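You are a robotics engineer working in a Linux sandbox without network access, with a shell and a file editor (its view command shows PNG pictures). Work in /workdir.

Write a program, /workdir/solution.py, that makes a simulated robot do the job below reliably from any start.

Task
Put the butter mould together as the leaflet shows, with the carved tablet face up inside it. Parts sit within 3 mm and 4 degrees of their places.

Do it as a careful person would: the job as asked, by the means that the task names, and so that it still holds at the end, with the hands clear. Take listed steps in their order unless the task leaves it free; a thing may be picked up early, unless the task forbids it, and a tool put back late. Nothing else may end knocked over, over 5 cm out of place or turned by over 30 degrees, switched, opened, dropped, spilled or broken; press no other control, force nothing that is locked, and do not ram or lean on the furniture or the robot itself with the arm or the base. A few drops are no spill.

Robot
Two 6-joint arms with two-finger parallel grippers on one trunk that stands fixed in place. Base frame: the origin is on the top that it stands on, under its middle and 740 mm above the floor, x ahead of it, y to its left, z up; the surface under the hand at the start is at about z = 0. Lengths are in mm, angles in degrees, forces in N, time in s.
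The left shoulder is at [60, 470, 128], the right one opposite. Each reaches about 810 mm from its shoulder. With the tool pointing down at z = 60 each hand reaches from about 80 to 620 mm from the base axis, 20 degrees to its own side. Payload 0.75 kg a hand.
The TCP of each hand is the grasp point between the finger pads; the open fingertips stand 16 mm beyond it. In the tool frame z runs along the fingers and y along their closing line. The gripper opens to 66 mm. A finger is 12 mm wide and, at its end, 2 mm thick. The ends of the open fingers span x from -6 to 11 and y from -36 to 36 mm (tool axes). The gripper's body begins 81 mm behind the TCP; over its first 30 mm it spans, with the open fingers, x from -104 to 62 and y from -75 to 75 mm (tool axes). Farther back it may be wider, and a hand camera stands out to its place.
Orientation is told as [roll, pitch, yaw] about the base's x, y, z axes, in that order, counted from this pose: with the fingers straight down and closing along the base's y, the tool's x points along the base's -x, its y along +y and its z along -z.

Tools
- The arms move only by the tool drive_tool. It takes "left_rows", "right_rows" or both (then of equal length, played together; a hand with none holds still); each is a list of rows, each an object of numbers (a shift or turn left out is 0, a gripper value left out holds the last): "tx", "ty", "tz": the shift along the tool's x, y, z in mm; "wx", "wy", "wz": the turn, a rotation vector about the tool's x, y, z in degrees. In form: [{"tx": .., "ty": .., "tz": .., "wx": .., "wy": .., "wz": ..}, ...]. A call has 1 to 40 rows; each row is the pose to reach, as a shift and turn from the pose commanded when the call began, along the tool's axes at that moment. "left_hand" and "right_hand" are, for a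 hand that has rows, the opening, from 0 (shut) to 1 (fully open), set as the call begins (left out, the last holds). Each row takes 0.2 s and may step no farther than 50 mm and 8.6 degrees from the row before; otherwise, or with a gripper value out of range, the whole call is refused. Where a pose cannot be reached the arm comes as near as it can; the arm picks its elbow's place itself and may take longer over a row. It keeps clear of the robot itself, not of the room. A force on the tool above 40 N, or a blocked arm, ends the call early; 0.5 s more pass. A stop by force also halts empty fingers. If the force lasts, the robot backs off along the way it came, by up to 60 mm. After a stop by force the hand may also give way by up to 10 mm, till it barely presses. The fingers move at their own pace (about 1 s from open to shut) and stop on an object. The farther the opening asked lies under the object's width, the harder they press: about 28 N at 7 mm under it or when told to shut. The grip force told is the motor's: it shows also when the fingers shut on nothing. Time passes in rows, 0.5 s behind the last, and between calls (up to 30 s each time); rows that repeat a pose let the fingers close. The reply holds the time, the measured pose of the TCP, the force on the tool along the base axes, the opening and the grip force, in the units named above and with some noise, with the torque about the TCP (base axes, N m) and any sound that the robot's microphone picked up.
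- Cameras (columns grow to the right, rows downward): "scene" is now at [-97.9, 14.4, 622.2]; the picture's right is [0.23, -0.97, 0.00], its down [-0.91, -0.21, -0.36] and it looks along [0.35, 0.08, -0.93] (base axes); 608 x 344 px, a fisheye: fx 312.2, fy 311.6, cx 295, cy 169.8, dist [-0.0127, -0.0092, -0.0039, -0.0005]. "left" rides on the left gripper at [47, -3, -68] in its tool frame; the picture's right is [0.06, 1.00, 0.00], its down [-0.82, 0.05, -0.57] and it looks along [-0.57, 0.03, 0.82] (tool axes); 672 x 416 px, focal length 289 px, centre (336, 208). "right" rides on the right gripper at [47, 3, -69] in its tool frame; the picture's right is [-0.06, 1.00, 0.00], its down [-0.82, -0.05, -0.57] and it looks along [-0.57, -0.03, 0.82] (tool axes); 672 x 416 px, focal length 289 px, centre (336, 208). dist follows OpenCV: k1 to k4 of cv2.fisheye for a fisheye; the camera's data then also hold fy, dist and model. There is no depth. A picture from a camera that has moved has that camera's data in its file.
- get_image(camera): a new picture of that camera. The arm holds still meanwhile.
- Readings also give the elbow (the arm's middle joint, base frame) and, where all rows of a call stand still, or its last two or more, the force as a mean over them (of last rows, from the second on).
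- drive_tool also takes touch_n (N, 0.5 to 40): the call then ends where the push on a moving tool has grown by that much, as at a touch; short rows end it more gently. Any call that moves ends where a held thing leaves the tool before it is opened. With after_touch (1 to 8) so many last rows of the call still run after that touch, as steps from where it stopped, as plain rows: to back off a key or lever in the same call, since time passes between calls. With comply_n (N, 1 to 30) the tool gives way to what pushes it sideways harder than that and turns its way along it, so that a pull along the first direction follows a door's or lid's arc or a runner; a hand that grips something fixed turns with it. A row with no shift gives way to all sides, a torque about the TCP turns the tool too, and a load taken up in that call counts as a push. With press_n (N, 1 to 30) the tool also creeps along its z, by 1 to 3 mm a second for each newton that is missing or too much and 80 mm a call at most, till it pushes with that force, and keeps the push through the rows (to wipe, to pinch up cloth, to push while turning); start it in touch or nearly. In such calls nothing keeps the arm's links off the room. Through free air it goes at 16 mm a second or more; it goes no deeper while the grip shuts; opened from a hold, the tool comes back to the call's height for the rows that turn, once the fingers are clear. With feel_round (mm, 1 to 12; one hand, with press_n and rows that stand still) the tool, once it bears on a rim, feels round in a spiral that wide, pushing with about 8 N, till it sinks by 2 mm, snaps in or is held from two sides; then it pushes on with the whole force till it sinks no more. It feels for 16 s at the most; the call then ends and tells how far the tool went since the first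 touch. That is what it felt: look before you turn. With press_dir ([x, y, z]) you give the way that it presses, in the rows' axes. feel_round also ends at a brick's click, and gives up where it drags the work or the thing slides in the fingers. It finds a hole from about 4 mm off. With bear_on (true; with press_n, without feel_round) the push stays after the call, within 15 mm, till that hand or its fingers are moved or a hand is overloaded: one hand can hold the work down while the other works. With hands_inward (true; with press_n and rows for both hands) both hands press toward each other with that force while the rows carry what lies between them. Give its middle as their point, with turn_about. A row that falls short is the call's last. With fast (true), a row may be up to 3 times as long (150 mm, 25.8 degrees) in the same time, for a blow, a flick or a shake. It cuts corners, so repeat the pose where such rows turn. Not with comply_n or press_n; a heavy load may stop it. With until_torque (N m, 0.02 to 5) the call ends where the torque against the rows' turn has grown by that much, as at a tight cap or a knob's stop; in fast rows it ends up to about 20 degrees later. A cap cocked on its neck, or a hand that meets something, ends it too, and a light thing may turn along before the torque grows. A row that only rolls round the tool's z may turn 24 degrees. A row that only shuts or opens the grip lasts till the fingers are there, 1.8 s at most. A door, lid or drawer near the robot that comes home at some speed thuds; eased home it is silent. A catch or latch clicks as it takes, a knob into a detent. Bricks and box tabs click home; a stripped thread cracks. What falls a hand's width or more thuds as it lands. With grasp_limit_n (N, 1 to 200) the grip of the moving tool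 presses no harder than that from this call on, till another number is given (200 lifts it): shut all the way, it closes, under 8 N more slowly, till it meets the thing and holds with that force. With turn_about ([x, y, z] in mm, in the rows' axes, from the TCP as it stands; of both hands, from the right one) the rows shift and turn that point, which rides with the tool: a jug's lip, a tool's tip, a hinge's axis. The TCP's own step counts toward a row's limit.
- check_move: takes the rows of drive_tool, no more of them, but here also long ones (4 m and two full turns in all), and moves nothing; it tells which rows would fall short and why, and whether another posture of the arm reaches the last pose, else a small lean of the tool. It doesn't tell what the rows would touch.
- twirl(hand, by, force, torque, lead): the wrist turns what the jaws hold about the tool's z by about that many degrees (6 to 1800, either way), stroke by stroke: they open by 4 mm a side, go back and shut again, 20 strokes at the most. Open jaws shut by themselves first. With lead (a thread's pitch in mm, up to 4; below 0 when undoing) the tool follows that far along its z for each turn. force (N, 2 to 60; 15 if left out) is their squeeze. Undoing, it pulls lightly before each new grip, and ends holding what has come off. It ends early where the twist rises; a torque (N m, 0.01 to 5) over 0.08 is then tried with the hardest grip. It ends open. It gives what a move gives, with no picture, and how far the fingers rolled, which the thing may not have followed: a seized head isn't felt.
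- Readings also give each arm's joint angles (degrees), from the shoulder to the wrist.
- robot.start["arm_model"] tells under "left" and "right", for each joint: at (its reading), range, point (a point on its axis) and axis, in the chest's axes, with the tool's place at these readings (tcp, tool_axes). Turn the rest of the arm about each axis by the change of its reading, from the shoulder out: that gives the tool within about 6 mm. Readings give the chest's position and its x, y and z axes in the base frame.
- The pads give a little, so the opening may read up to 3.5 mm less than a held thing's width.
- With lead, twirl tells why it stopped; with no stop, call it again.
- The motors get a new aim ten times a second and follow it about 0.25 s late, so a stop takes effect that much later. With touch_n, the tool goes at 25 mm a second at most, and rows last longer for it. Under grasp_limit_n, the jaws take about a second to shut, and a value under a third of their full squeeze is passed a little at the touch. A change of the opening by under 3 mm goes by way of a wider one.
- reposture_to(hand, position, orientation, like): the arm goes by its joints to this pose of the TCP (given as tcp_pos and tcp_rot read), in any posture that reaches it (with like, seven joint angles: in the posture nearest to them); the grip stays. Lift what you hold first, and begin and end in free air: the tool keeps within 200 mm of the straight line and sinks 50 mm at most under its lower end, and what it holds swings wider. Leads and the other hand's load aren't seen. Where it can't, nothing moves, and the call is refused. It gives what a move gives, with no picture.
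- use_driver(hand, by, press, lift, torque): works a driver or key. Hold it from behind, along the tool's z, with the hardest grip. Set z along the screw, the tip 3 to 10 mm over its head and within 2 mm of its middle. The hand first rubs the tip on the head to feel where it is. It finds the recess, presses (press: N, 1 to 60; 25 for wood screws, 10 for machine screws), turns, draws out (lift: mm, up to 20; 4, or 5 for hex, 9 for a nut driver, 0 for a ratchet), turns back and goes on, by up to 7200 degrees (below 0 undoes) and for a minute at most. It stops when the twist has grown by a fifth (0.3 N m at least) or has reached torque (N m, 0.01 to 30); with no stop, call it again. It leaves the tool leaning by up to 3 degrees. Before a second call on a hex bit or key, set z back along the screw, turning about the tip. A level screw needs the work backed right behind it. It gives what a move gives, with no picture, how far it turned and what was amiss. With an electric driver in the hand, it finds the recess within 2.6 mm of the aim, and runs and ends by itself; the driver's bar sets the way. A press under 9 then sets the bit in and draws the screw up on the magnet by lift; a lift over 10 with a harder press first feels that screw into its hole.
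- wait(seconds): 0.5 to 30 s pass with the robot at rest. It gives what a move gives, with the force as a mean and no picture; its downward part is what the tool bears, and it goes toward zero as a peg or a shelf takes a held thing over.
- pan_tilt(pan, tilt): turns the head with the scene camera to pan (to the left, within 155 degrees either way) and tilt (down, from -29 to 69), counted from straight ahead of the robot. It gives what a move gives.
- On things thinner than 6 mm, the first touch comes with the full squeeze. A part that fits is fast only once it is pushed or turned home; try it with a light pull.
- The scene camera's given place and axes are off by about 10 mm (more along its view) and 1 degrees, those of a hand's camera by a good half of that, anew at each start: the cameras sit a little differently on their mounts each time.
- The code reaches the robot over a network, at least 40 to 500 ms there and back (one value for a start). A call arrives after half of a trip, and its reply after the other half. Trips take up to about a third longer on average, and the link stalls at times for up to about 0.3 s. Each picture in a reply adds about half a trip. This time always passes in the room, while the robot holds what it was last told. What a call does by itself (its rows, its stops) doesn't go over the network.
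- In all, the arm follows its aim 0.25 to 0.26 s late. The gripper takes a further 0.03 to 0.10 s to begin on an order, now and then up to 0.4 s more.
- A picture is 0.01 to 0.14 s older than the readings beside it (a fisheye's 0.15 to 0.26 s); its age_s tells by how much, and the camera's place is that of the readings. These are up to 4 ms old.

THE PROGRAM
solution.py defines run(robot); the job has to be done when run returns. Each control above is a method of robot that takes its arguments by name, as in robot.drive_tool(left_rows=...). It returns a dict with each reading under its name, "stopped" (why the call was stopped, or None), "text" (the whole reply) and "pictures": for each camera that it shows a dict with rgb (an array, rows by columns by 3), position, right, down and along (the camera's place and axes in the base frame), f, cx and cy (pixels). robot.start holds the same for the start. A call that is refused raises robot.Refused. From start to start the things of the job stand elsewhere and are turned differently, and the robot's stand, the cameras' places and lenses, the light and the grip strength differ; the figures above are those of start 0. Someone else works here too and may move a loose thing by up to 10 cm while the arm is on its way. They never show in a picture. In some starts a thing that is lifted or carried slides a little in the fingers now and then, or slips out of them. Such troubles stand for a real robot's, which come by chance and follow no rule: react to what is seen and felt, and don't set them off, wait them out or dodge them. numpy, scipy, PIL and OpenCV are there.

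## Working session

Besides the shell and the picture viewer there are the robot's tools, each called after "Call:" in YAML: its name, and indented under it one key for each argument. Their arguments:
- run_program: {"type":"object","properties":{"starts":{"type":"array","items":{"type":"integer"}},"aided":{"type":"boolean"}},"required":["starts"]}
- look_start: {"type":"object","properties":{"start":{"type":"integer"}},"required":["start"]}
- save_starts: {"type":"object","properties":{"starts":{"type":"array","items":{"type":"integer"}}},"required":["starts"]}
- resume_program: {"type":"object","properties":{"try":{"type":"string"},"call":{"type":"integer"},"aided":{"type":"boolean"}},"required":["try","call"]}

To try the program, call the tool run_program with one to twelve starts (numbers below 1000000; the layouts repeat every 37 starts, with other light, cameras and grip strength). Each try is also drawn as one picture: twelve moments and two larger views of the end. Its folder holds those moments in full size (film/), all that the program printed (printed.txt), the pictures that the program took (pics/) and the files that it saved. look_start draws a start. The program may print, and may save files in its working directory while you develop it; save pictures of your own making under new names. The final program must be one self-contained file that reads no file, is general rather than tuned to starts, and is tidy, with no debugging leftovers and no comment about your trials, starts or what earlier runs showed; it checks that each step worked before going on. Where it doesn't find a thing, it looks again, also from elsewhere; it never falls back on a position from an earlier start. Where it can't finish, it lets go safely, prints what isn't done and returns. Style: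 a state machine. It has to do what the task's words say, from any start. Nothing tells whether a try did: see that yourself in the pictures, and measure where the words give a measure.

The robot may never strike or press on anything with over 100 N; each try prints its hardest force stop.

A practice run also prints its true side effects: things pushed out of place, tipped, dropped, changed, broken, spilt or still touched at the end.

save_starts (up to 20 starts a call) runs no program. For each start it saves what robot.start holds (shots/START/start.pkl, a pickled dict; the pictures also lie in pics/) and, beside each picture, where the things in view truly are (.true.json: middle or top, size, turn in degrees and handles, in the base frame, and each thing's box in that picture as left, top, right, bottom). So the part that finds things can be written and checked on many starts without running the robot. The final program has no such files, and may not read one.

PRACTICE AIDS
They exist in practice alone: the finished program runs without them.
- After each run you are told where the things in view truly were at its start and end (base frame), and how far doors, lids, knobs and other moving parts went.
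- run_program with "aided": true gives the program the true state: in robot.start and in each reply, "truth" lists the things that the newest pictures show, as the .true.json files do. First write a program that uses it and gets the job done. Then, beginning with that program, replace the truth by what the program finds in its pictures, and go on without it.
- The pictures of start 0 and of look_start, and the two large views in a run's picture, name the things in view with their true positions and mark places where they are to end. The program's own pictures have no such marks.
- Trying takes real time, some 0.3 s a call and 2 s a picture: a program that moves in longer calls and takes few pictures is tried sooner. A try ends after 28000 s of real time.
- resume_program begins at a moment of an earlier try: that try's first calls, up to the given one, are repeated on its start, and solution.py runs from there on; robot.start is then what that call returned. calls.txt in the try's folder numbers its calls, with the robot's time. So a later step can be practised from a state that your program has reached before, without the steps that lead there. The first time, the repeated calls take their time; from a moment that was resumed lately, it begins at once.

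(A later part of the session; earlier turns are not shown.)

```bash
cd /workdir; wc -l dev/src/*.py dev/hook.py; cat dev/src/1_geometry.py dev/src/2_belief.py
```

```text
   244 dev/src/1_geometry.py
   404 dev/src/2_belief.py
   234 dev/src/3_survey.py
   368 dev/src/4_arm.py
   228 dev/src/5_plan.py
   568 dev/src/6_job.py
    96 dev/hook.py
  2142 total
"""Put the butter mould together as its leaflet shows.

The head camera finds the parts. The hand cameras then fit edge models of the parts, and one
Kalman filter keeps the poses of all things together with the errors of arms and cameras.
A state machine takes the parts in the leaflet's order and checks each step in a picture.
Lengths are in mm, angles in degrees, poses are 4 x 4 matrices.
"""
import itertools
from collections import Counter, namedtuple
from contextlib import suppress
from enum import Enum, auto

import cv2
import numpy as np

inv = np.linalg.inv
norm = np.linalg.norm


# ---------------------------------------------------------------- poses

def motion(x=0., y=0., z=0., rx=0., ry=0., rz=0.):
    """The pose with this shift and this rotation vector."""
    pose = np.eye(4)
    pose[:3, :3] = cv2.Rodrigues(np.radians([float(rx), ry, rz]))[0]
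    pose[:3, 3] = x, y, z
    return pose


def six(pose):
    """Shift and rotation vector of a pose."""
    return np.r_[pose[:3, 3], np.degrees(cv2.Rodrigues(pose[:3, :3].copy())[0].ravel())]


def apply(pose, points):
    return np.asarray(points, float) @ pose[:3, :3].T + pose[:3, 3]


def adjoint(pose):
    """Maps a small motion in the frame of a pose to the same motion in its parent's frame."""
    turn, place = pose[:3, :3], pose[:3, 3]
    out = np.zeros((6, 6))
    out[:3, :3] = out[3:, 3:] = turn
    out[:3, 3:] = np.radians(np.cross(place, turn.T).T)
    return out


def wrap(angle):
    return (angle + 180) % 360 - 180


def heading(vector):
    return np.degrees(np.arctan2(vector[1], vector[0]))


def raised(pose, height):
    return motion(z=height) @ pose


def ramp(value, low, high):
    return np.clip((value - low) / (high - low), 0, 1)


DOWN = np.diag([-1., 1., -1., 1.])
HALF_TURN = np.diag([-1., -1., 1., 1.])


# ---------------------------------------------------------------- shapes

ROUNDING = .9
GRAZING = .2


def block(length, width, bottom, top, x=0., y=0.):
    return [[x - length / 2, y - width / 2, bottom], [x + length / 2, y + width / 2, top]]


class Shape:
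    """Blocks with cuts, as solid boxes and as points along the outward edges.

    Covers are boxes that hide and obstruct things but show no straight edge themselves.
    """

    def __init__(self, blocks, cuts=(), covers=(), dark=False, glossy=False):
        self.dark, self.glossy = dark, glossy
        self.blocks = np.array(blocks, float)
        self.hulls = np.array(list(blocks) + list(covers), float)
        self.bounds = np.array([self.hulls[:, 0].min(0), self.hulls[:, 1].max(0)])
        boxes = np.array(list(blocks) + list(cuts), float)
        grid = [np.unique(boxes[:, :, axis]) for axis in range(3)]
        cells = np.stack(np.meshgrid(*[(g[1:] + g[:-1]) / 2 for g in grid], indexing='ij'), -1)
        inside = ((cells[..., None, :] > boxes[:, 0]) & (cells[..., None, :] < boxes[:, 1])).all(-1)
        filled = inside[..., :len(blocks)].any(-1) & ~inside[..., len(blocks):].any(-1)
        self.boxes = np.array(self._merge(filled, grid) + list(covers), float)
        self.points, self.directions, self.outward, self.edge = self._edges(filled, grid)
        self.rank = np.arange(len(self.points)) * 0.618034 % 1

    @staticmethod
    def _merge(filled, grid):
        left, boxes = filled.copy(), []
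        for first in np.argwhere(filled):
            if not left[tuple(first)]:
                continue
            last = first + 1
            for axis, step in enumerate(np.eye(3, dtype=int)):
                while last[axis] < filled.shape[axis] and filled[tuple(map(slice, first, last + step))].all():
                    last = last + step
            left[tuple(map(slice, first, last))] = False
            boxes.append([[g[i] for g, i in zip(grid, corner)] for corner in (first, last)])
        return boxes

    @staticmethod
    def _edges(filled, grid):
        """Points a mm apart, each with its edge's direction, outward diagonal and number."""
        rows, number = [], 0
        for a, b, c in ((0, 1, 2), (1, 0, 2), (2, 0, 1)):
            cell = np.moveaxis(np.pad(filled, 1), (a, b, c), (2, 0, 1))[..., 1:-1].astype(int)
            sharp = cell[:-1, :-1] + cell[1:, :-1] + cell[:-1, 1:] + cell[1:, 1:] == 1
            for j, k, i in np.argwhere(sharp):
                number += i == 0 or not sharp[j, k, i - 1]
                low, high = grid[a][i:i + 2]
                count = max(1, round(high - low))
                row = np.zeros((count, 10))
                row[:, a] = low + (np.arange(count) + .5) * (high - low) / count
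                row[:, [b, c, 3 + a, 9]] = grid[b][j], grid[c][k], 1, number
                row[:, [6 + b, 6 + c]] = 1 - 2 * np.argwhere(cell[j:j + 2, k:k + 2, i])[0]
                rows.append(row)
        points, directions, outward, edge = np.split(np.concatenate(rows), (3, 6, 9), 1)
        return points, directions, outward, edge.ravel().astype(int)

    def seen_from(self, eye, chosen):
        """The chosen edge points, drawn in where the eye sees a rounded edge as an outline."""
        across = np.cross(self.points[chosen] - eye, self.directions[chosen])
        across /= norm(across, axis=1, keepdims=True) + 1e-9
        reach = (across * self.outward[chosen]).sum(1, keepdims=True)
        return self.points[chosen] - ROUNDING * across * (reach - np.clip(reach, -1, 1))

    def mirrors(self, eye, chosen):
        """For the chosen edge points, the way onto a face seen so flat that it mirrors the table; else zero."""
        view = eye - self.points[chosen]
        slant = self.outward[chosen] * view / norm(view, axis=1, keepdims=True)
        flat = (slant > 0) & (slant < GRAZING) & self.glossy
        return -self.outward[chosen] * ~flat * flat[:, :2].any(1, keepdims=True)

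    def first_hit(self, origin, targets):
        """For rays from the origin: the first hit as a share of the way to each target."""
        way = targets - origin
        scale = 1 / np.where(abs(way) < 1e-9, 1e-9, way)

        def entry(boxes, rays):
            a, b = (boxes[:, 0] + .05 - origin) * rays[:, None], (boxes[:, 1] - .05 - origin) * rays[:, None]
            near, far = np.minimum(a, b).max(-1), np.maximum(a, b).min(-1)
            return np.where((near < far) & (far > 0), near, np.inf).min(1)

        hits = entry(self.bounds[None], scale)
        close = np.isfinite(hits)
        hits[close] = entry(self.boxes, scale[close])
        return hits


BOTH = (-1, 1)
SLOT_Y, SLOT_FLOOR, BASE_TOP = 33, 19, 27
GROOVE_X, NOTCH_X, NOTCH_DEPTH, SIDE_HEIGHT = 54, 74, 12, 64
LEG_HEIGHT, FOOT_HEIGHT, PLUG_HEIGHT = 18.3, 6.3, 18
SHAPES = {
    'base': Shape([block(216, 124, 0, BASE_TOP)],
                  [block(185, 15, SLOT_FLOOR, BASE_TOP, y=s * SLOT_Y) for s in BOTH]
                  + [block(71, 31, BASE_TOP - FOOT_HEIGHT, BASE_TOP)], dark=True),
    'tablet': Shape([block(96, 50, FOOT_HEIGHT, 18)], covers=[block(70, 30, 0, FOOT_HEIGHT)]),
    'side': Shape([block(184, 14, 0, SIDE_HEIGHT)],
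                  [block(15, 14, SIDE_HEIGHT - NOTCH_DEPTH, SIDE_HEIGHT, x=s * NOTCH_X) for s in BOTH]
                  + [block(11, 5, 0, SIDE_HEIGHT, x=s * GROOVE_X, y=4.5) for s in BOTH]),
    'end': Shape([block(61, 10, 0, 56)]),
    'clamp': Shape([block(105, 14, 0, 45.5)], [block(83, 14, 0, LEG_HEIGHT)], dark=True, glossy=True),
    'rammer': Shape([block(112, 68, PLUG_HEIGHT, 25), block(96, 50, 0, PLUG_HEIGHT)], covers=[block(28, 28, 25, 64)]),
    'side holder': Shape([block(210, 100, 0, 16)], [block(187, 17, 6, 16, y=s * 28) for s in BOTH]),
    'end holder': Shape([block(190, 46, 0, 16)], [block(63, 13, 6, 16, x=s * 48) for s in BOTH]),
}
RACKS = {'side holder': ('side', [motion(y=s * 28, z=6) for s in BOTH]),
         'end holder': ('end', [motion(x=s * 48, z=6) for s in BOTH])}
BOARDS = ('side', 'end', 'clamp')
# Where the parts sit in the base.
RIM = SLOT_FLOOR + SIDE_HEIGHT
SEATS = {
    'tablet': [motion(z=BASE_TOP - FOOT_HEIGHT)],
    'side': [motion(y=-SLOT_Y, z=SLOT_FLOOR), motion(y=SLOT_Y, z=SLOT_FLOOR) @ HALF_TURN],
    'end': [motion(x=s * GROOVE_X, z=BASE_TOP, rz=90) for s in BOTH],
    'clamp': [motion(x=s * NOTCH_X, z=RIM - NOTCH_DEPTH - LEG_HEIGHT, rz=90) for s in BOTH],
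    'rammer': [motion(z=RIM - PLUG_HEIGHT)],
}


def placed_boxes(pose, boxes):
    """Centres, axes and half sizes of boxes that ride on a pose."""
    boxes = np.asarray(boxes, float)
    return apply(pose, boxes.mean(1)), np.tile(pose[:3, :3], (len(boxes), 1, 1)), (boxes[:, 1] - boxes[:, 0]) / 2


def join_boxes(sets):
    return tuple(np.concatenate(column) for column in zip(*sets))


def gaps(poses, boxes, obstacles):
    """For each pose, a lower bound on the distance between the boxes on it and the obstacles."""
    poses, boxes = np.asarray(poses), np.asarray(boxes, float)
    centres, axes, halves = obstacles
    turn, half = poses[:, :3, :3], (boxes[:, 1] - boxes[:, 0]) / 2
    between = (boxes.mean(1) @ turn.transpose(0, 2, 1) + poses[:, None, :3, 3])[:, :, None] - centres
    spread = abs(np.einsum('pia,oib->poab', turn, axes))
    own = abs(np.einsum('pnoi,pia->pnoa', between, turn)) - half[:, None] \
        - np.einsum('poab,ob->poa', spread, halves)[:, None]
    other = abs(np.einsum('pnoi,oib->pnob', between, axes)) - halves - np.einsum('poab,na->pnob', spread, half)
    return np.maximum(own.max(-1), other.max(-1)).min((1, 2))


# ---------------------------------------------------------------- kinematics

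UPPER_ARM, FOREARM, HAND = np.array([59.55, 0, 300]), 300., 199.75
LINKS = ((np.zeros(3), 2), (np.zeros(3), 1), (UPPER_ARM, 1), (np.array([0, 0, FOREARM]), 2),
         (np.zeros(3), 1), (np.zeros(3), 2))
JOINT_RANGE = np.array([[-150, -85, 28, -95, -95, -168], [150, 88, 155, 95, 122, 168]])


def forward(joints):
    """The tool's pose from the shoulder, and its motion for a degree of each joint."""
    pose, twists = np.eye(4), np.zeros((6, 6))
    for i, (offset, axis) in enumerate(LINKS):
        pose = pose @ motion(*offset, *np.eye(3)[axis] * joints[i])
        (x, y, z), (a, b, c) = pose[:3, 3] * np.pi / 180, pose[:3, axis]
        twists[:, i] = y * c - z * b, z * a - x * c, x * b - y * a, a, b, c
    return pose @ motion(z=HAND), twists


def inverse(pose):
    """The joint angles, elbow up, for a tool pose from the shoulder; stretched if out of reach."""
    wrist = pose[:3, 3] - HAND * pose[:3, 2]
    upper = norm(UPPER_ARM)
    bend = np.arccos(np.clip((wrist @ wrist - upper ** 2 - FOREARM ** 2) / (2 * upper * FOREARM), -1, 1))
    lean = np.arctan2(norm(wrist[:2]), wrist[2]) - np.arctan2(FOREARM * np.sin(bend), upper + FOREARM * np.cos(bend))
    crank = np.arctan2(UPPER_ARM[0], UPPER_ARM[2])
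    rest = (motion(rz=heading(wrist)) @ motion(ry=np.degrees(lean + bend)))[:3, :3].T @ pose[:3, :3]
    return np.degrees([np.arctan2(wrist[1], wrist[0]), lean - crank, bend + crank,
                       np.arctan2(rest[1, 2], rest[0, 2]), np.arccos(np.clip(rest[2, 2], -1, 1)),
                       np.arctan2(rest[2, 1], -rest[2, 0])])


# ---------------------------------------------------------------- what is believed

ON_TABLE = (60, 60, .2, .1, .1, 10)


class Belief:
    """The joint covariance of all small errors; the nodes hold the estimates themselves."""

    def __init__(self):
        self.cov = np.zeros((0, 0))
        self.nodes = []

    def add(self, node, sigma):
        size = len(self.cov)
        self.cov = np.pad(self.cov, (0, len(sigma)))
        self.nodes.append(node)
        index = slice(size, size + len(sigma))
        self.cov[index, index] = np.diag(np.square(sigma))
        return index

    def nudge(self, change):
        for node in self.nodes:
            node.nudge(change[node.index])

    def snapshot(self):
        return [node.value for node in self.nodes], self.cov.copy()

    def restore(self, snapshot):
        self.cov = snapshot[1].copy()
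        for node, value in zip(self.nodes, snapshot[0]):
            node.value = value


class Offsets:
    """Unknown numbers, such as the errors of an arm's joint readings."""

    def __init__(self, belief, sigma):
        self.value = np.zeros(len(sigma))
        self.index = belief.add(self, sigma)

    def nudge(self, change):
        self.value = self.value + change


class Frame:
    """An uncertain pose that rides on its parent frame, or on the table if it has none."""

    def __init__(self, belief, parent, value, sigma):
        self.belief, self.parent, self.value = belief, parent, value
        self.index = belief.add(self, sigma)

    def pose(self):
        return self.value if self.parent is None else self.parent.pose() @ self.value

    def twists(self):
        """How the frame moves with each error of the belief."""
        out = np.zeros((6, len(self.belief.cov))) if self.parent is None else self.parent.twists()
        out[:, self.index] += adjoint(self.pose())
        return out

    def nudge(self, change):
        self.value = self.value @ motion(*change)

    def loosen(self, sigma, pivot=np.eye(4)):
        """Add doubt, given along and about the axes of a pivot in the frame."""
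        spread = adjoint(pivot) * sigma
        self.belief.cov[self.index, self.index] += spread @ spread.T

    def fade(self, keep, sigma):
        """Forget all but a share of what is known about a passing error."""
        self.belief.cov[self.index] *= keep
        self.belief.cov[:, self.index] *= keep
        self.value = motion(*six(self.value) * keep)
        self.loosen(np.multiply(sigma, np.sqrt(1 - keep ** 2)))

    def attach(self, parent, value, sigma, pivot=np.eye(4)):
        self.belief.cov[self.index] = self.belief.cov[:, self.index] = 0
        self.parent, self.value = parent, value
        self.loosen(sigma, pivot)

    def rides_on(self, other):
        return self is other or isinstance(self.parent, Frame) and self.parent.rides_on(other)


class Body(Frame):
    """A thing on the table. Of a board that has fallen flat, face tells which way its y points up."""

    def __init__(self, belief, kind, parent, value, sigma):
        super().__init__(belief, parent, value, sigma)
        self.kind, self.shape = kind, SHAPES[kind]
        self.face, self.grooves = 0, 0.

    def rest(self):
        """Its pose from the middle of its footprint, as it stands or lies."""
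        _, half, height = self.shape.bounds[1] * abs(self.face)
        return motion(z=half, rx=90 * self.face) @ motion(z=-height / 2)

    def footprint(self):
        return self.pose() @ inv(self.rest())

    def swivel(self, angle, slide):
        """Allow for a held part having turned about the line between the finger pads."""
        angle *= {'rammer': 2.5, 'clamp': 1.7}.get(self.kind, 1)
        self.loosen((slide, slide / 5, slide, angle / 10, angle, angle / 10), inv(self.value) @ motion(z=7))
< truncated lines 360-382 >
...e() @ forward(self.joints + self.errors.value)[0]

    def twists(self):
        out = self.root.twists()
        out[:, self.errors.index] += adjoint(self.root.pose()) @ forward(self.joints + self.errors.value)[1]
        return out


class Camera(Frame):
    """A pinhole or fisheye camera with an uncertain mount and focal length."""

    def __init__(self, belief, parent, value, sigma, picture):
        super().__init__(belief, parent, value, sigma)
        self.zoom = Offsets(belief, (1.,))
        self.focal = np.array([picture['f'], picture.get('fy', picture['f'])])
        self.centre = np.array([picture['cx'], picture['cy']])
        self.fisheye = picture['dist'] if picture.get('model') == 'fisheye' else None

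    def pixels(self, points):
        """Pixels of points in the camera's own frame."""
        if self.fisheye is None:
            plane = points[..., :2] / np.maximum(points[..., 2:], 1)
        else:
            radius = norm(points[..., :2], axis=-1, keepdims=True) + 1e-9
            angle = np.arctan2(radius, points[..., 2:])
            plane = points[..., :2] / radius * angle * np.polyval(np.r_[self.fisheye[::-1], 1], angle ** 2)
        return plane * self.focal * (1 + self.zoom.value / 100) + self.centre

    def project(self, points):
        return self.pixels(apply(inv(self.pose()), points))

    def tie(self, frame, sigma):
        """Note that the frame was found in this camera's picture, and so shares its errors."""
        points = frame.pose()[:3, 3] + [(x, y, 0) for x in (-40, 40) for y in (-40, 40)] * 2
        slopes = edge_samples(self, None, points, np.repeat(np.eye(3)[:2], 4, 0), INNER).slope
        rows = slopes[:, :6] @ (frame.twists() - self.twists())
        rows[:, self.zoom.index] += slopes[:, 6:]
        spread = self.belief.cov @ rows.T
        self.belief.cov = self.belief.cov - spread @ inv(rows @ spread + sigma ** 2 * np.eye(8)) @ spread.T


def camera_pose(picture):
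    pose = np.eye(4)
    u, _, v = np.linalg.svd(np.c_[picture['right'], picture['down'], picture['along']])
    pose[:3, :3], pose[:3, 3] = u @ v, picture['position']
    return pose


# ---------------------------------------------------------------- fitting edges in a picture

INNER, OUTLINE, FINGER = range(3)
Samples = namedtuple('Samples', 'owner pixel normal slope kind weight')
Sight = namedtuple('Sight', 'count share')


def sample(image, pixels):
    return cv2.remap(image, (pixels - .5).astype(np.float32), None, cv2.INTER_LINEAR,
                     borderMode=cv2.BORDER_REPLICATE)


class Picture:
    """Gradients and colour cues of a camera picture; the mask marks what the fingers hide."""

    def __init__(self, rgb, mask=None):
        self.rgb = cv2.GaussianBlur(rgb.astype(np.float32), (0, 0), .7)
        self.mask = np.zeros(rgb.shape[:2], bool) if mask is None else mask
        self.dx, self.dy = cv2.Sobel(self.rgb, -1, 1, 0, scale=1 / 8), cv2.Sobel(self.rgb, -1, 0, 1, scale=1 / 8)
        red, green, _ = cv2.split(self.rgb)
        self.light = self.rgb.mean(2)
        self.warmth = (red - green) / (red + green + 10)

    def shows(self, pixels):
        height, width = self.mask.shape
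        u, v = np.moveaxis(pixels, -1, 0)
        inside = (u > 2) & (u < width - 2) & (v > 2) & (v < height - 2)
        return inside & ~self.mask[np.clip(v, 0, height - 1).astype(int), np.clip(u, 0, width - 1).astype(int)]

    def edges(self, samples, reach, keep=8):
        """Offsets and strengths of the likeliest edges along each sample's normal."""
        step = .5 if reach < 10 else 1.
        side = int(2 / step)
        along = np.arange(-np.ceil(reach / step) - side, np.ceil(reach / step) + side + 1) * step
        normal = samples.normal[:, None].astype(np.float32)
        tangent = normal[..., ::-1] * np.float32([-1, 1])
        line = samples.pixel[:, None] + along[:, None] * normal
        dx, dy = (sum(sample(d, line + o * tangent) for o in (-1.3, 0, 1.3)) / 3 for d in (self.dx, self.dy))
        across = norm(dx * normal[..., :1] + dy * normal[..., 1:], axis=-1)
        astray = norm(dx * tangent[..., :1] + dy * tangent[..., 1:], axis=-1)[:, side:-side]
        light, warmth = sample(self.light, line), sample(self.warmth, line)
        before, here, after = (across[:, side + o:across.shape[1] - side + o] for o in (-1, 0, 1))
        strength = ramp((here - .7 * astray) / np.sqrt(light[:, side:-side] + 6), .2, 1.6)
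        inner, outer = np.s_[:, :-2 * side], np.s_[:, 2 * side:]
        cue = np.choose(samples.kind[:, None], [
            ramp(np.minimum(warmth[inner], warmth[outer]), -.1, .02),
            ramp(warmth[inner] - warmth[outer], -.02, .15),
            ramp(light[outer] / (light[inner] + 5), 1.2, 2) * ramp(light[outer], 45, 95)])
        strength *= (.08 + .92 * cue) * ((here > before) & (here >= after)) * self.shows(line[:, side:-side])
        bend = np.minimum(before - 2 * here + after, -1e-6)
        offset = along[side:-side] + step / 2 * np.clip((before - after) / bend, -1, 1)
        best = np.argsort(-strength, axis=1)[:, :keep]
        return np.take_along_axis(offset, best, 1), np.take_along_axis(strength, best, 1)


def first_hits(bodies, origin, targets):
    hits = np.full(len(targets), np.inf)
    for body in bodies:
        back = inv(body.pose())
        hits = np.minimum(hits, body.shape.first_hit(apply(back, origin), apply(back, targets)))
    return hits


def edge_samples(camera, owner, points, directions, kind):
    """Pixels and normals of edge points, and how far a motion of their owner shifts them."""
    pixel = camera.project(points)
    shifts = np.stack([(camera.project(points + .01 * axis) - pixel) / .01 for axis in np.eye(3)], -1)
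    tangent = np.einsum('nij,nj->ni', shifts, directions)
    normal = tangent[:, ::-1] * [1, -1] / (norm(tangent, axis=1, keepdims=True) + 1e-9)
    pull = np.einsum('ni,nij->nj', normal, shifts)
    zoom = ((pixel - camera.centre) * normal).sum(1) / 100
    slope = np.c_[pull, np.radians(np.cross(points, pull)), zoom]
    return Samples(owner, pixel, normal, slope, np.full(len(points), kind), np.ones(len(points)))


def body_samples(camera, picture, bodies, wanted, spacing):
    """The edge points of the wanted bodies that the picture should show."""
    eye, found = camera.pose(), []
    for owner, body in enumerate(wanted):
        pose, shape = body.pose(), body.shape
        local = apply(inv(eye) @ pose, shape.points)
        pixel = camera.pixels(local)
        pace = norm(camera.pixels(apply(inv(eye) @ pose, shape.points + shape.directions)) - pixel, axis=1)
        keep = (local[:, 2] > 20) & picture.shows(pixel) & (shape.rank * spacing < pace)
        keep &= pace > .25 * camera.focal[0] / norm(local, axis=1)
        viewpoint = (inv(pose) @ eye)[:3, 3]
        found.append((np.full(keep.sum(), owner), apply(pose, shape.points[keep]),
                      apply(pose, shape.seen_from(viewpoint, keep)), shape.directions[keep] @ pose[:3, :3].T,
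                      shape.edge[keep] + 1000 * owner, shape.mirrors(viewpoint, keep) @ pose[:3, :3].T))
    owner, sharp, points, directions, edge, mirror = map(np.concatenate, zip(*found))
    seen = first_hits(bodies, eye[:3, 3], sharp) > 1 - .5 / norm(sharp - eye[:3, 3], axis=1)
    samples = edge_samples(camera, owner[seen], points[seen], directions[seen], INNER)
    aside = 2.5 * samples.slope[:, :3] / (samples.slope[:, :3] ** 2).sum(1, keepdims=True)
    ahead, behind = (np.isinf(first_hits(bodies, eye[:3, 3], sharp[seen] + s * aside)) for s in (1, -1))
    colder = np.where(ahead | behind, np.where(ahead, 1, -1), np.sign((samples.slope[:, :3] * mirror[seen]).sum(1)))
    sign = np.where(colder < 0, -1, 1)[:, None]
    _, line, lengths = np.unique(edge[seen], return_inverse=True, return_counts=True)
    return samples._replace(normal=samples.normal * sign, slope=samples.slope * sign,
                            kind=np.where(colder, OUTLINE, INNER), weight=2 / (1 + lengths[line] / 10))


def agreement(misses, strength, width):
    return strength * np.exp(-.5 * (misses / width) ** 2)


def likely_starts(gain, start, offset, strength, worth, doubt, blur, random):
    """Guesses at the whitened errors, spread over the directions that move the edges most."""
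    few = random.permutation(len(gain))[:350]
    gain, offset = gain[few], offset[few] - (gain[few] @ start)[:, None]
    span = int(abs(offset).max()) + 8
    misses = offset[:, None] - np.arange(-span, span + 1)[:, None]
    table = np.log(.15 + agreement(misses, strength[few, None], blur).max(-1))
    table *= worth[few, None] / worth[few].mean()
    axes = np.linalg.svd(gain, full_matrices=False)[2][:7]
    seeds = np.zeros((1, len(start)))
    for spread, keep in ((1.25, 40), (.3, 20), (.15, 10)):
        guesses = np.repeat(seeds, 2400 // len(seeds), 0)
        guesses = guesses + random.normal(0, spread * doubt, (len(guesses), len(axes))) @ axes
        cells = np.clip(np.rint(guesses @ gain.T) + span, 0, 2 * span).astype(int)
        score = table[np.arange(len(few)), cells].sum(1) - ((guesses + start) ** 2).sum(1)
        order, seeds = np.argsort(-score)[:400], []
        while len(order) and len(seeds) < keep:
            seeds.append(guesses[order[0]])
            order = order[np.std((guesses[order] - seeds[-1]) @ gain[:60].T, axis=1) > blur * .6]
        seeds = np.array(seeds)
    return np.r_[start[None], start + seeds]


def best_alignment(gain, guesses, offset, strength, worth, widths):
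    """Refine the guesses side by side; gives the best one with each sample's weight and vote."""
    for width in widths:
        votes = agreement(offset - (guesses @ gain.T)[..., None], strength, width)
        weights = votes / (votes.sum(-1, keepdims=True) + .3) * .4 * worth[:, None] / width ** 2
        information = (gain.T * weights.sum(-1)[:, None]) @ gain + np.eye(gain.shape[1])
        guesses = np.linalg.solve(information, ((weights * offset).sum(-1) @ gain)[..., None])[..., 0]
    votes = agreement(offset - (guesses @ gain.T)[..., None], strength, widths[-1]).max(-1)
    best = np.argmax(.4 * np.log(.15 + votes) @ worth - .5 * (guesses ** 2).sum(1))
    return guesses[best], weights[best].sum(-1), votes[best]


def fit(camera, picture, frames, collect):
    """Move the estimates until the frames' edges, as collected, lie on the picture's; tells how well they do."""
    belief, random = camera.belief, np.random.default_rng(0)
    change, solution = np.zeros(len(belief.cov)), np.zeros(6 * len(frames) + 1)
    model_error = np.diag(np.square([.12, .12, .12, .08, .08, .08] * len(frames) + [.01]))
    for turn in range(7):
        samples = collect()
        if len(samples.owner) < 12:
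            return {frame: Sight(0, 0.) for frame in frames}
        links, slopes = np.zeros((len(solution), len(change))), np.zeros((len(samples.owner), len(solution)))
        links[-1, camera.zoom.index], slopes[:, -1] = 1, samples.slope[:, 6]
        for i, frame in enumerate(frames):
            own, pose = samples.owner == i, frame.pose()
            links[6 * i:6 * i + 6] = adjoint(inv(pose)) @ (frame.twists() - camera.twists())
            slopes[own, 6 * i:6 * i + 6] = samples.slope[own, :6] @ adjoint(pose)
        root = np.linalg.cholesky(links @ belief.cov @ links.T + model_error)
        gain, doubt = slopes @ root, .3 ** turn
        wide = np.percentile(norm(gain, axis=1), 80) * doubt
        offset, strength = picture.edges(samples, np.clip(3.2 * wide + 1, 3, 90))
        offset = offset + (slopes @ links @ change)[:, None]
        guesses, blur = solution[None], max(1.3, wide / 5)
        if wide > 1.5:
            guesses = likely_starts(gain, solution, offset, strength, samples.weight, doubt, blur, random)
        widths = np.geomspace(blur * 1.3, .7, 8)
        solution, weights, votes = best_alignment(gain, guesses, offset, strength, samples.weight, widths)
        carry = belief.cov @ links.T @ inv(root).T
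        step = carry @ solution - change
        belief.nudge(step)
        change += step
        if wide < 1.5 and np.percentile(abs(slopes @ links @ step), 90) < .5:
            break
    learnt = np.eye(len(solution)) - inv((gain.T * weights) @ gain + np.eye(len(solution)))
    counts = np.bincount(samples.owner, minlength=len(frames))
    found, whole = (np.bincount(samples.owner, samples.weight * hit, len(frames)) for hit in (votes > .12, 1))
    belief.cov = belief.cov - carry @ learnt @ carry.T
    return dict(zip(frames, map(Sight, counts, found / np.maximum(whole, 1))))


def match(camera, picture, bodies, group, needed=(), spacing=3.5, least=.3):
    """Learn from a picture by fitting those of a group that show in it; tells how well each was seen."""
    belief, sights = camera.belief, dict.fromkeys(group, Sight(0, 0.))
    before = belief.snapshot()
    counts = np.bincount(body_samples(camera, picture, bodies, group, spacing).owner, minlength=len(group))
    wanted = [body for body, count in zip(group, counts) if count >= 12 or body in needed]
    while wanted:
        sights.update(fit(camera, picture, wanted, lambda: body_samples(camera, picture, bodies, wanted, spacing)))
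        kept = [body for body in wanted if sights[body].share >= least]
        if kept == wanted:
            break
        belief.restore(before)
        wanted = kept
    return sights


def pooled(sights, thing):
    """How well a thing was seen, together with all that it carries."""
    own = [sight for body, sight in sights.items() if body.rides_on(thing)]
    count = sum(sight.count for sight in own)
    return Sight(count, sum(sight.count * sight.share for sight in own) / max(count, 1))


def observe(camera, picture, bodies, needed):
    """Match the bodies. Where a needed one or a part in it fits badly, try if a shift explains the picture better."""
    belief, sights = camera.belief, {}

    def try_shift(thing, group, start, good, gain, least):
        first, kept = pooled(sights, thing), belief.snapshot()
        if first.share < good:
            belief.restore(start)
            thing.jog()
            trial = match(camera, picture, bodies, group, [thing])
            second = pooled(trial, thing)
            if second.share > max(first.share + gain, least) and second.count > .6 * first.count:
                sights.update(trial)
            else:
                belief.restore(kept)

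    for in_hand in (True, False):
        group = [body for body in bodies if body.rides_on(camera.parent) == in_hand]
        if group:
            before = belief.snapshot()
            sights.update(match(camera, picture, bodies, group, needed))
            for thing in [thing for thing in needed if thing in group]:
                try_shift(thing, group, before, *(.93, .06, .5) if in_hand else (.8, .1, .78))
    for body in bodies:
        if body.parent in needed and sights[body].count > 60:
            try_shift(body, [body], belief.snapshot(), .7, .2, .8)
    return sights
```

```bash
cd /workdir; cat dev/src/3_survey.py
```

```text
# ---------------------------------------------------------------- finding things with the head camera

GRID = 3.
GRID_X, GRID_Y = np.arange(-140, 780, GRID), np.arange(-750, 750, GRID)
LEAFLET_SLOPE = 20


def planar(x, y, yaw):
    return motion(x, y, rz=yaw)


class Survey:
    """A picture laid onto level planes, where the footprints of things are searched."""

    def __init__(self, camera, picture):
        self.camera, self.picture, self.planes, self.maps = camera, picture, {}, {}
        table = ramp(picture.warmth, -.06, -.12) * ramp(picture.light, 25, 45)
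        _, labels, stats, _ = cv2.connectedComponentsWithStats((table > .5).astype(np.uint8))
        large = np.isin(labels, 1 + np.flatnonzero(stats[1:, cv2.CC_STAT_AREA] > 1500))
        level = np.median(picture.rgb[large][:, 1])
        tone = picture.rgb[..., 1] / level
        blue = (picture.rgb[..., 1] - picture.rgb[..., 2]) / (picture.rgb[..., 1] + picture.rgb[..., 2] + 10)
        wood = np.maximum(ramp(picture.warmth, -.03, .07) * ramp(blue, .04, .11), ramp(picture.warmth, .08, .14))
        self.cues = {'wood': wood, 'table': table, 'dark': wood * (1 - .6 * ramp(tone, .5, .8)),
                     'light': wood * (.4 + .6 * ramp(tone, .3, .55)),
                     'paper': ramp(tone, .7, 1.) * ramp(abs(picture.warmth - .02), .12, .07) * ramp(blue, .16, .11)}
        top = cv2.convexHull(cv2.findNonZero(large.astype(np.uint8)))
        self.free = cv2.fillConvexPoly(np.zeros_like(wood), top, 1.) * ~picture.mask

    def plane(self, image, height):
        if height not in self.planes:
            x, y = np.meshgrid(GRID_X, GRID_Y, indexing='ij')
            pixels = self.camera.project(np.stack([x, y, np.full_like(x, height)], -1))
            self.planes[height] = (pixels - .5).astype(np.float32)
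        return cv2.remap(image.astype(np.float32), self.planes[height], None, cv2.INTER_LINEAR)

    def layer(self, cue, height):
        if (cue, height) not in self.maps:
            self.maps[cue, height] = self.plane(self.cues[cue] * self.free, height)
        return self.maps[cue, height]

    def strike_out(self, pose, boxes):
        """Leave what these boxes cover out of later searches."""
        for box in boxes:
            corners = self.camera.project(apply(pose, list(itertools.product(*np.transpose(box)))))
            cv2.fillConvexPoly(self.free, cv2.convexHull(np.rint(corners - .5).astype(np.int32)), 0.)
        self.maps.clear()

    @staticmethod
    def best_place(terms, where, yaws):
        """The place and turn with the highest score; a term is a map, points on it and a weight."""
        def scores(places):
            cos, sin = np.cos(np.radians(places[:, 2:])), np.sin(np.radians(places[:, 2:]))
            total = 0
            for image, points, weight in terms:
                x = (places[:, :1] + cos * points[:, 0] - sin * points[:, 1] - GRID_X[0]) / GRID
                y = (places[:, 1:2] + sin * points[:, 0] + cos * points[:, 1] - GRID_Y[0]) / GRID
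                total = total + weight * sample(image, np.stack([y, x], -1) + .5).mean(1)
            return total

        cells = np.argwhere(where[::2, ::2]) * 2 * GRID + [GRID_X[0], GRID_Y[0]]
        if not len(cells):
            return 0., np.zeros(3)
        cells = cells[::1 + len(cells) // 8000]
        places = [np.c_[cells, np.full(len(cells), yaw)] for yaw in yaws]
        order = np.argsort(-np.concatenate([scores(batch) for batch in places]))
        places = np.concatenate(places)[order[:40]]
        for step in (3, 1.5, .75):
            places = (places[:, None] + step * np.array(list(itertools.product((-1, 0, 1), repeat=3)))).reshape(-1, 3)
            score = scores(places)
            order = np.argsort(-score)
            places = places[order[:20]]
        return score[order[0]], places[0]

    def find(self, boxes, dark, yaw):
        """The score and pose of the likeliest wooden thing made of these boxes, within a quarter turn of a yaw."""
        terms = []
        for low, high in boxes:
            x, y = (np.linspace(a + 2, b - 2, int(np.clip((b - a) / 10, 2, 9))) for a, b in zip(low[:2], high[:2]))
            image = np.minimum(self.layer('wood', low[2]), self.layer('dark' if dark else 'light', high[2]))
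            terms.append((image, np.array(list(itertools.product(x, y))), 1 / len(boxes)))
        low, high = boxes[:, 0].min(0) - [5, 5, 0], boxes[:, 1].max(0) + [5, 5, 0]
        ring = [(x, y) for x in np.linspace(low[0], high[0], 10) for y in (low[1], high[1])]
        ring += [(x, y) for y in np.linspace(low[1], high[1], 7)[1:-1] for x in (low[0], high[0])]
        terms.append((np.minimum(self.layer('wood', low[2]), self.layer('wood', high[2])), np.array(ring), -1))
        score, place = self.best_place(terms, terms[0][0] > .3, yaw + np.arange(-85, 90, 10))
        return score, planar(*place)

    def find_leaflet(self):
        """The score and pose of the leaflet's near bottom edge; its x points away from the robot."""
        paper, table = self.plane(self.cues['paper'], 0), self.plane(self.cues['table'], 0)
        along = np.linspace(-200, 200, 21)
        terms = [(paper, np.array([(x, y) for x in (5, 12, 40) for y in along]), 1),
                 (paper, np.array([(x, y) for x in (-6, -25) for y in along]), -.5),
                 (table, np.array([(x, y) for x in (-6, -25) for y in along]), .2),
                 (table, np.array([(x, s * y) for x in (5, 20) for y in (222, 240) for s in BOTH]), .4)]
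        near_table = cv2.dilate(table, np.ones((7, 7))) > .5
        score, place = self.best_place(terms, (paper > .4) & near_table & (GRID_X > 100)[:, None], range(-45, 46, 3))
        return score / 1.6, planar(*place)


Guess = namedtuple('Guess', 'score parent place face')
LEAFLET_FACE = motion(ry=LEAFLET_SLOPE)
TRUNK = [block(100, 100, 0, 50), block(72, 72, 50, 75), block(52, 52, 75, 110)]
ARM_FOOT = [block(170, 170, 0, 6), block(120, 120, 0, 70), block(105, 105, 0, 170), block(110, 90, 0, 45, x=-115)]
FIXTURES = [placed_boxes(np.eye(4), TRUNK), placed_boxes(motion(z=100, ry=-22), [block(42, 42, 0, 500)]),
            placed_boxes(motion(60, 470), ARM_FOOT), placed_boxes(motion(60, -470), ARM_FOOT)]


class Scene:
    """All things on the table, as far as they have been found."""

    def __init__(self, robot, belief):
        self.robot, self.belief = robot, belief
        robot.pan_tilt(pan=0, tilt=63)
        picture = robot.get_image(camera='scene')['pictures']['scene']
        self.camera = Camera(belief, None, camera_pose(picture), (8, 8, 12, .9, .9, .9), picture)
        self.leaflet = Frame(belief, None, np.eye(4), ON_TABLE)
        self.things = [Body(belief, kind, None, np.eye(4), ON_TABLE)
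                       for kind in ('base', 'side holder', 'end holder', 'rammer', 'tablet', 'clamp', 'clamp')]
        self.lost, self.met = set(self.things) | {self.leaflet}, set()
        for holder in self.things[1:3]:
            kind, seats = RACKS[holder.kind]
            self.things += [Body(belief, kind, holder, seat, (1, 1, .2, 1, .1, .5)) for seat in seats]
        self.base = self.things[0]

    def all(self, kind):
        return [thing for thing in self.things if thing.kind == kind]

    def known(self):
        return [thing for thing in self.things if not any(thing.rides_on(lost) for lost in self.lost)]

    def obstacles(self, without=None, beside=()):
        """The boxes of all but one thing, and but the frames named beside it with all they carry."""
        sets = [placed_boxes(thing.pose(), thing.shape.hulls) for thing in self.known()
                if thing is not without and not any(thing.rides_on(other) for other in beside)]
        if self.leaflet not in self.lost:
            sets.append(placed_boxes(self.leaflet.pose() @ LEAFLET_FACE, [[[0, -215, 0], [170, 215, 283]]]))
        return join_boxes(sets + FIXTURES)

    def outline(self, thing):
        """The boxes that a thing and what stands in it show from afar."""
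        boxes = [block(105, 14, LEG_HEIGHT, 46) if thing.kind == 'clamp' else thing.shape.blocks[0]]
        for other in self.things:
            if other.parent is thing and other.kind in ('side', 'end'):
                boxes.append(np.sort(apply(other.value, other.shape.bounds), 0).round())
        return np.array(boxes)

    def survey(self):
        """Check all things in a head picture, and search it for those that are lost."""
        survey = Survey(self.camera, Picture(self.robot.get_image(camera='scene')['pictures']['scene']['rgb']))
        score, pose = survey.find_leaflet()
        if score > .55 and (self.leaflet in self.lost or norm((pose - self.leaflet.pose())[:2, 3]) > 20):
            self.leaflet.attach(None, pose, ON_TABLE)
            self.camera.tie(self.leaflet, 5)
            self.lost.discard(self.leaflet)
        # While something is lost, another thing may have been taken for it.
        self.confirm(survey, self.things, .65 if self.lost else .55)
        self.search(survey)

    def search(self, survey):
        """Look for the lost things in a picture, the plainest first."""
        if self.leaflet not in self.lost:
            survey.strike_out(self.leaflet.pose() @ LEAFLET_FACE, [[[0, -215, 0], [10, 215, 283]]])
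        for thing in self.known():
            survey.strike_out(thing.pose(), thing.shape.hulls)
        lost = [thing for thing in self.things if thing in self.lost]
        for thing in sorted(lost, key=lambda thing: -max([0] + [guess.score for guess in self.guesses(survey, thing)])):
            if self.place(survey.camera, survey.picture, thing, self.guesses(survey, thing)):
                survey.strike_out(thing.pose(), self.outline(thing))
        if lost:
            self.confirm(survey, lost, .55)
        self.met.update(self.known())

    def guesses(self, survey, thing):
        """Where a lost thing may stand. One that was met before may also lie flat, or have fallen into a seat."""
        yaw = heading(thing.pose()[:, 0])
        score, place = survey.find(self.outline(thing), thing.shape.dark, yaw)
        found = [Guess(score, None, place, 0)] if score > (.25 if thing.kind in BOARDS else .5) else []
        if thing in self.met and thing.kind in BOARDS:
            length, thickness, height = np.ptp(thing.shape.bounds, axis=0)
            score, place = survey.find(np.array([block(length, height, 0, thickness)]), thing.shape.dark, yaw)
            found += self.ways_to_lie(thing, place, score) if score > .35 else []
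        for holder in self.known() if thing in self.met else ():
            kind, seats = RACKS.get(holder.kind, (thing.kind, SEATS.get(thing.kind, ()) if holder is self.base else ()))
            taken = [other.value for other in self.things if other.parent is holder and other.kind == kind]
            found += [Guess(0, holder, seat, 0) for seat in seats if kind == thing.kind
                      and all(norm((seat - other)[:3, 3]) > 20 for other in taken)]
        return found

    @staticmethod
    def ways_to_lie(board, place, score=1.):
        turns = (0, 90) if board.kind == 'end' else (0, 180)
        return [Guess(score, None, place @ motion(rz=turn), face) for turn in turns for face in BOTH]

    def place(self, camera, picture, thing, guesses):
        """Put a thing where the guess is that fits a picture best; tells whether any fits."""
        def assume(guess):
            thing.face = guess.face
            if guess.parent is None:
                thing.attach(None, guess.place @ thing.rest(), ON_TABLE, inv(thing.rest()))
                camera.tie(thing, 8 if thing is self.base and len(group) > 1 else 3)
            else:
                thing.attach(guess.parent, guess.place, (1.5, 1, 2, 3, 2, 1))

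        def merit(guess):
            assume(guess)
            sight = pooled(match(camera, picture, self.known(), group, group, spacing=2, least=0), thing)
            self.belief.restore(before)
            return sight.share * (sight.count >= 20) - (.5 if guess.parent is None else .8)

        group, before = [body for body in self.things if body.rides_on(thing)], self.belief.snapshot()
        self.lost.discard(thing)
        merits = [merit(guess) for guess in guesses]
        if max(merits, default=0) > 0:
            assume(guesses[np.argmax(merits)])
        else:
            self.lose(thing)
        return thing not in self.lost

    def lose(self, thing):
        thing.attach(None, thing.value if thing.parent is None else planar(0, 0, heading(thing.pose()[:, 0])), ON_TABLE)
        thing.face, thing.grooves = 0, 0.
        self.lost.add(thing)

    def confirm(self, survey, things, least):
        """Count as lost those of the things on the table that should show in a picture, but don't."""
        if self.known():
            sights = match(survey.camera, survey.picture, self.known(), self.known(), self.known(), spacing=2, least=.45)
            for thing in things:
                if thing.parent is None and pooled(sights, thing).count >= 20 and pooled(sights, thing).share < least:
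                    self.lose(thing)
```

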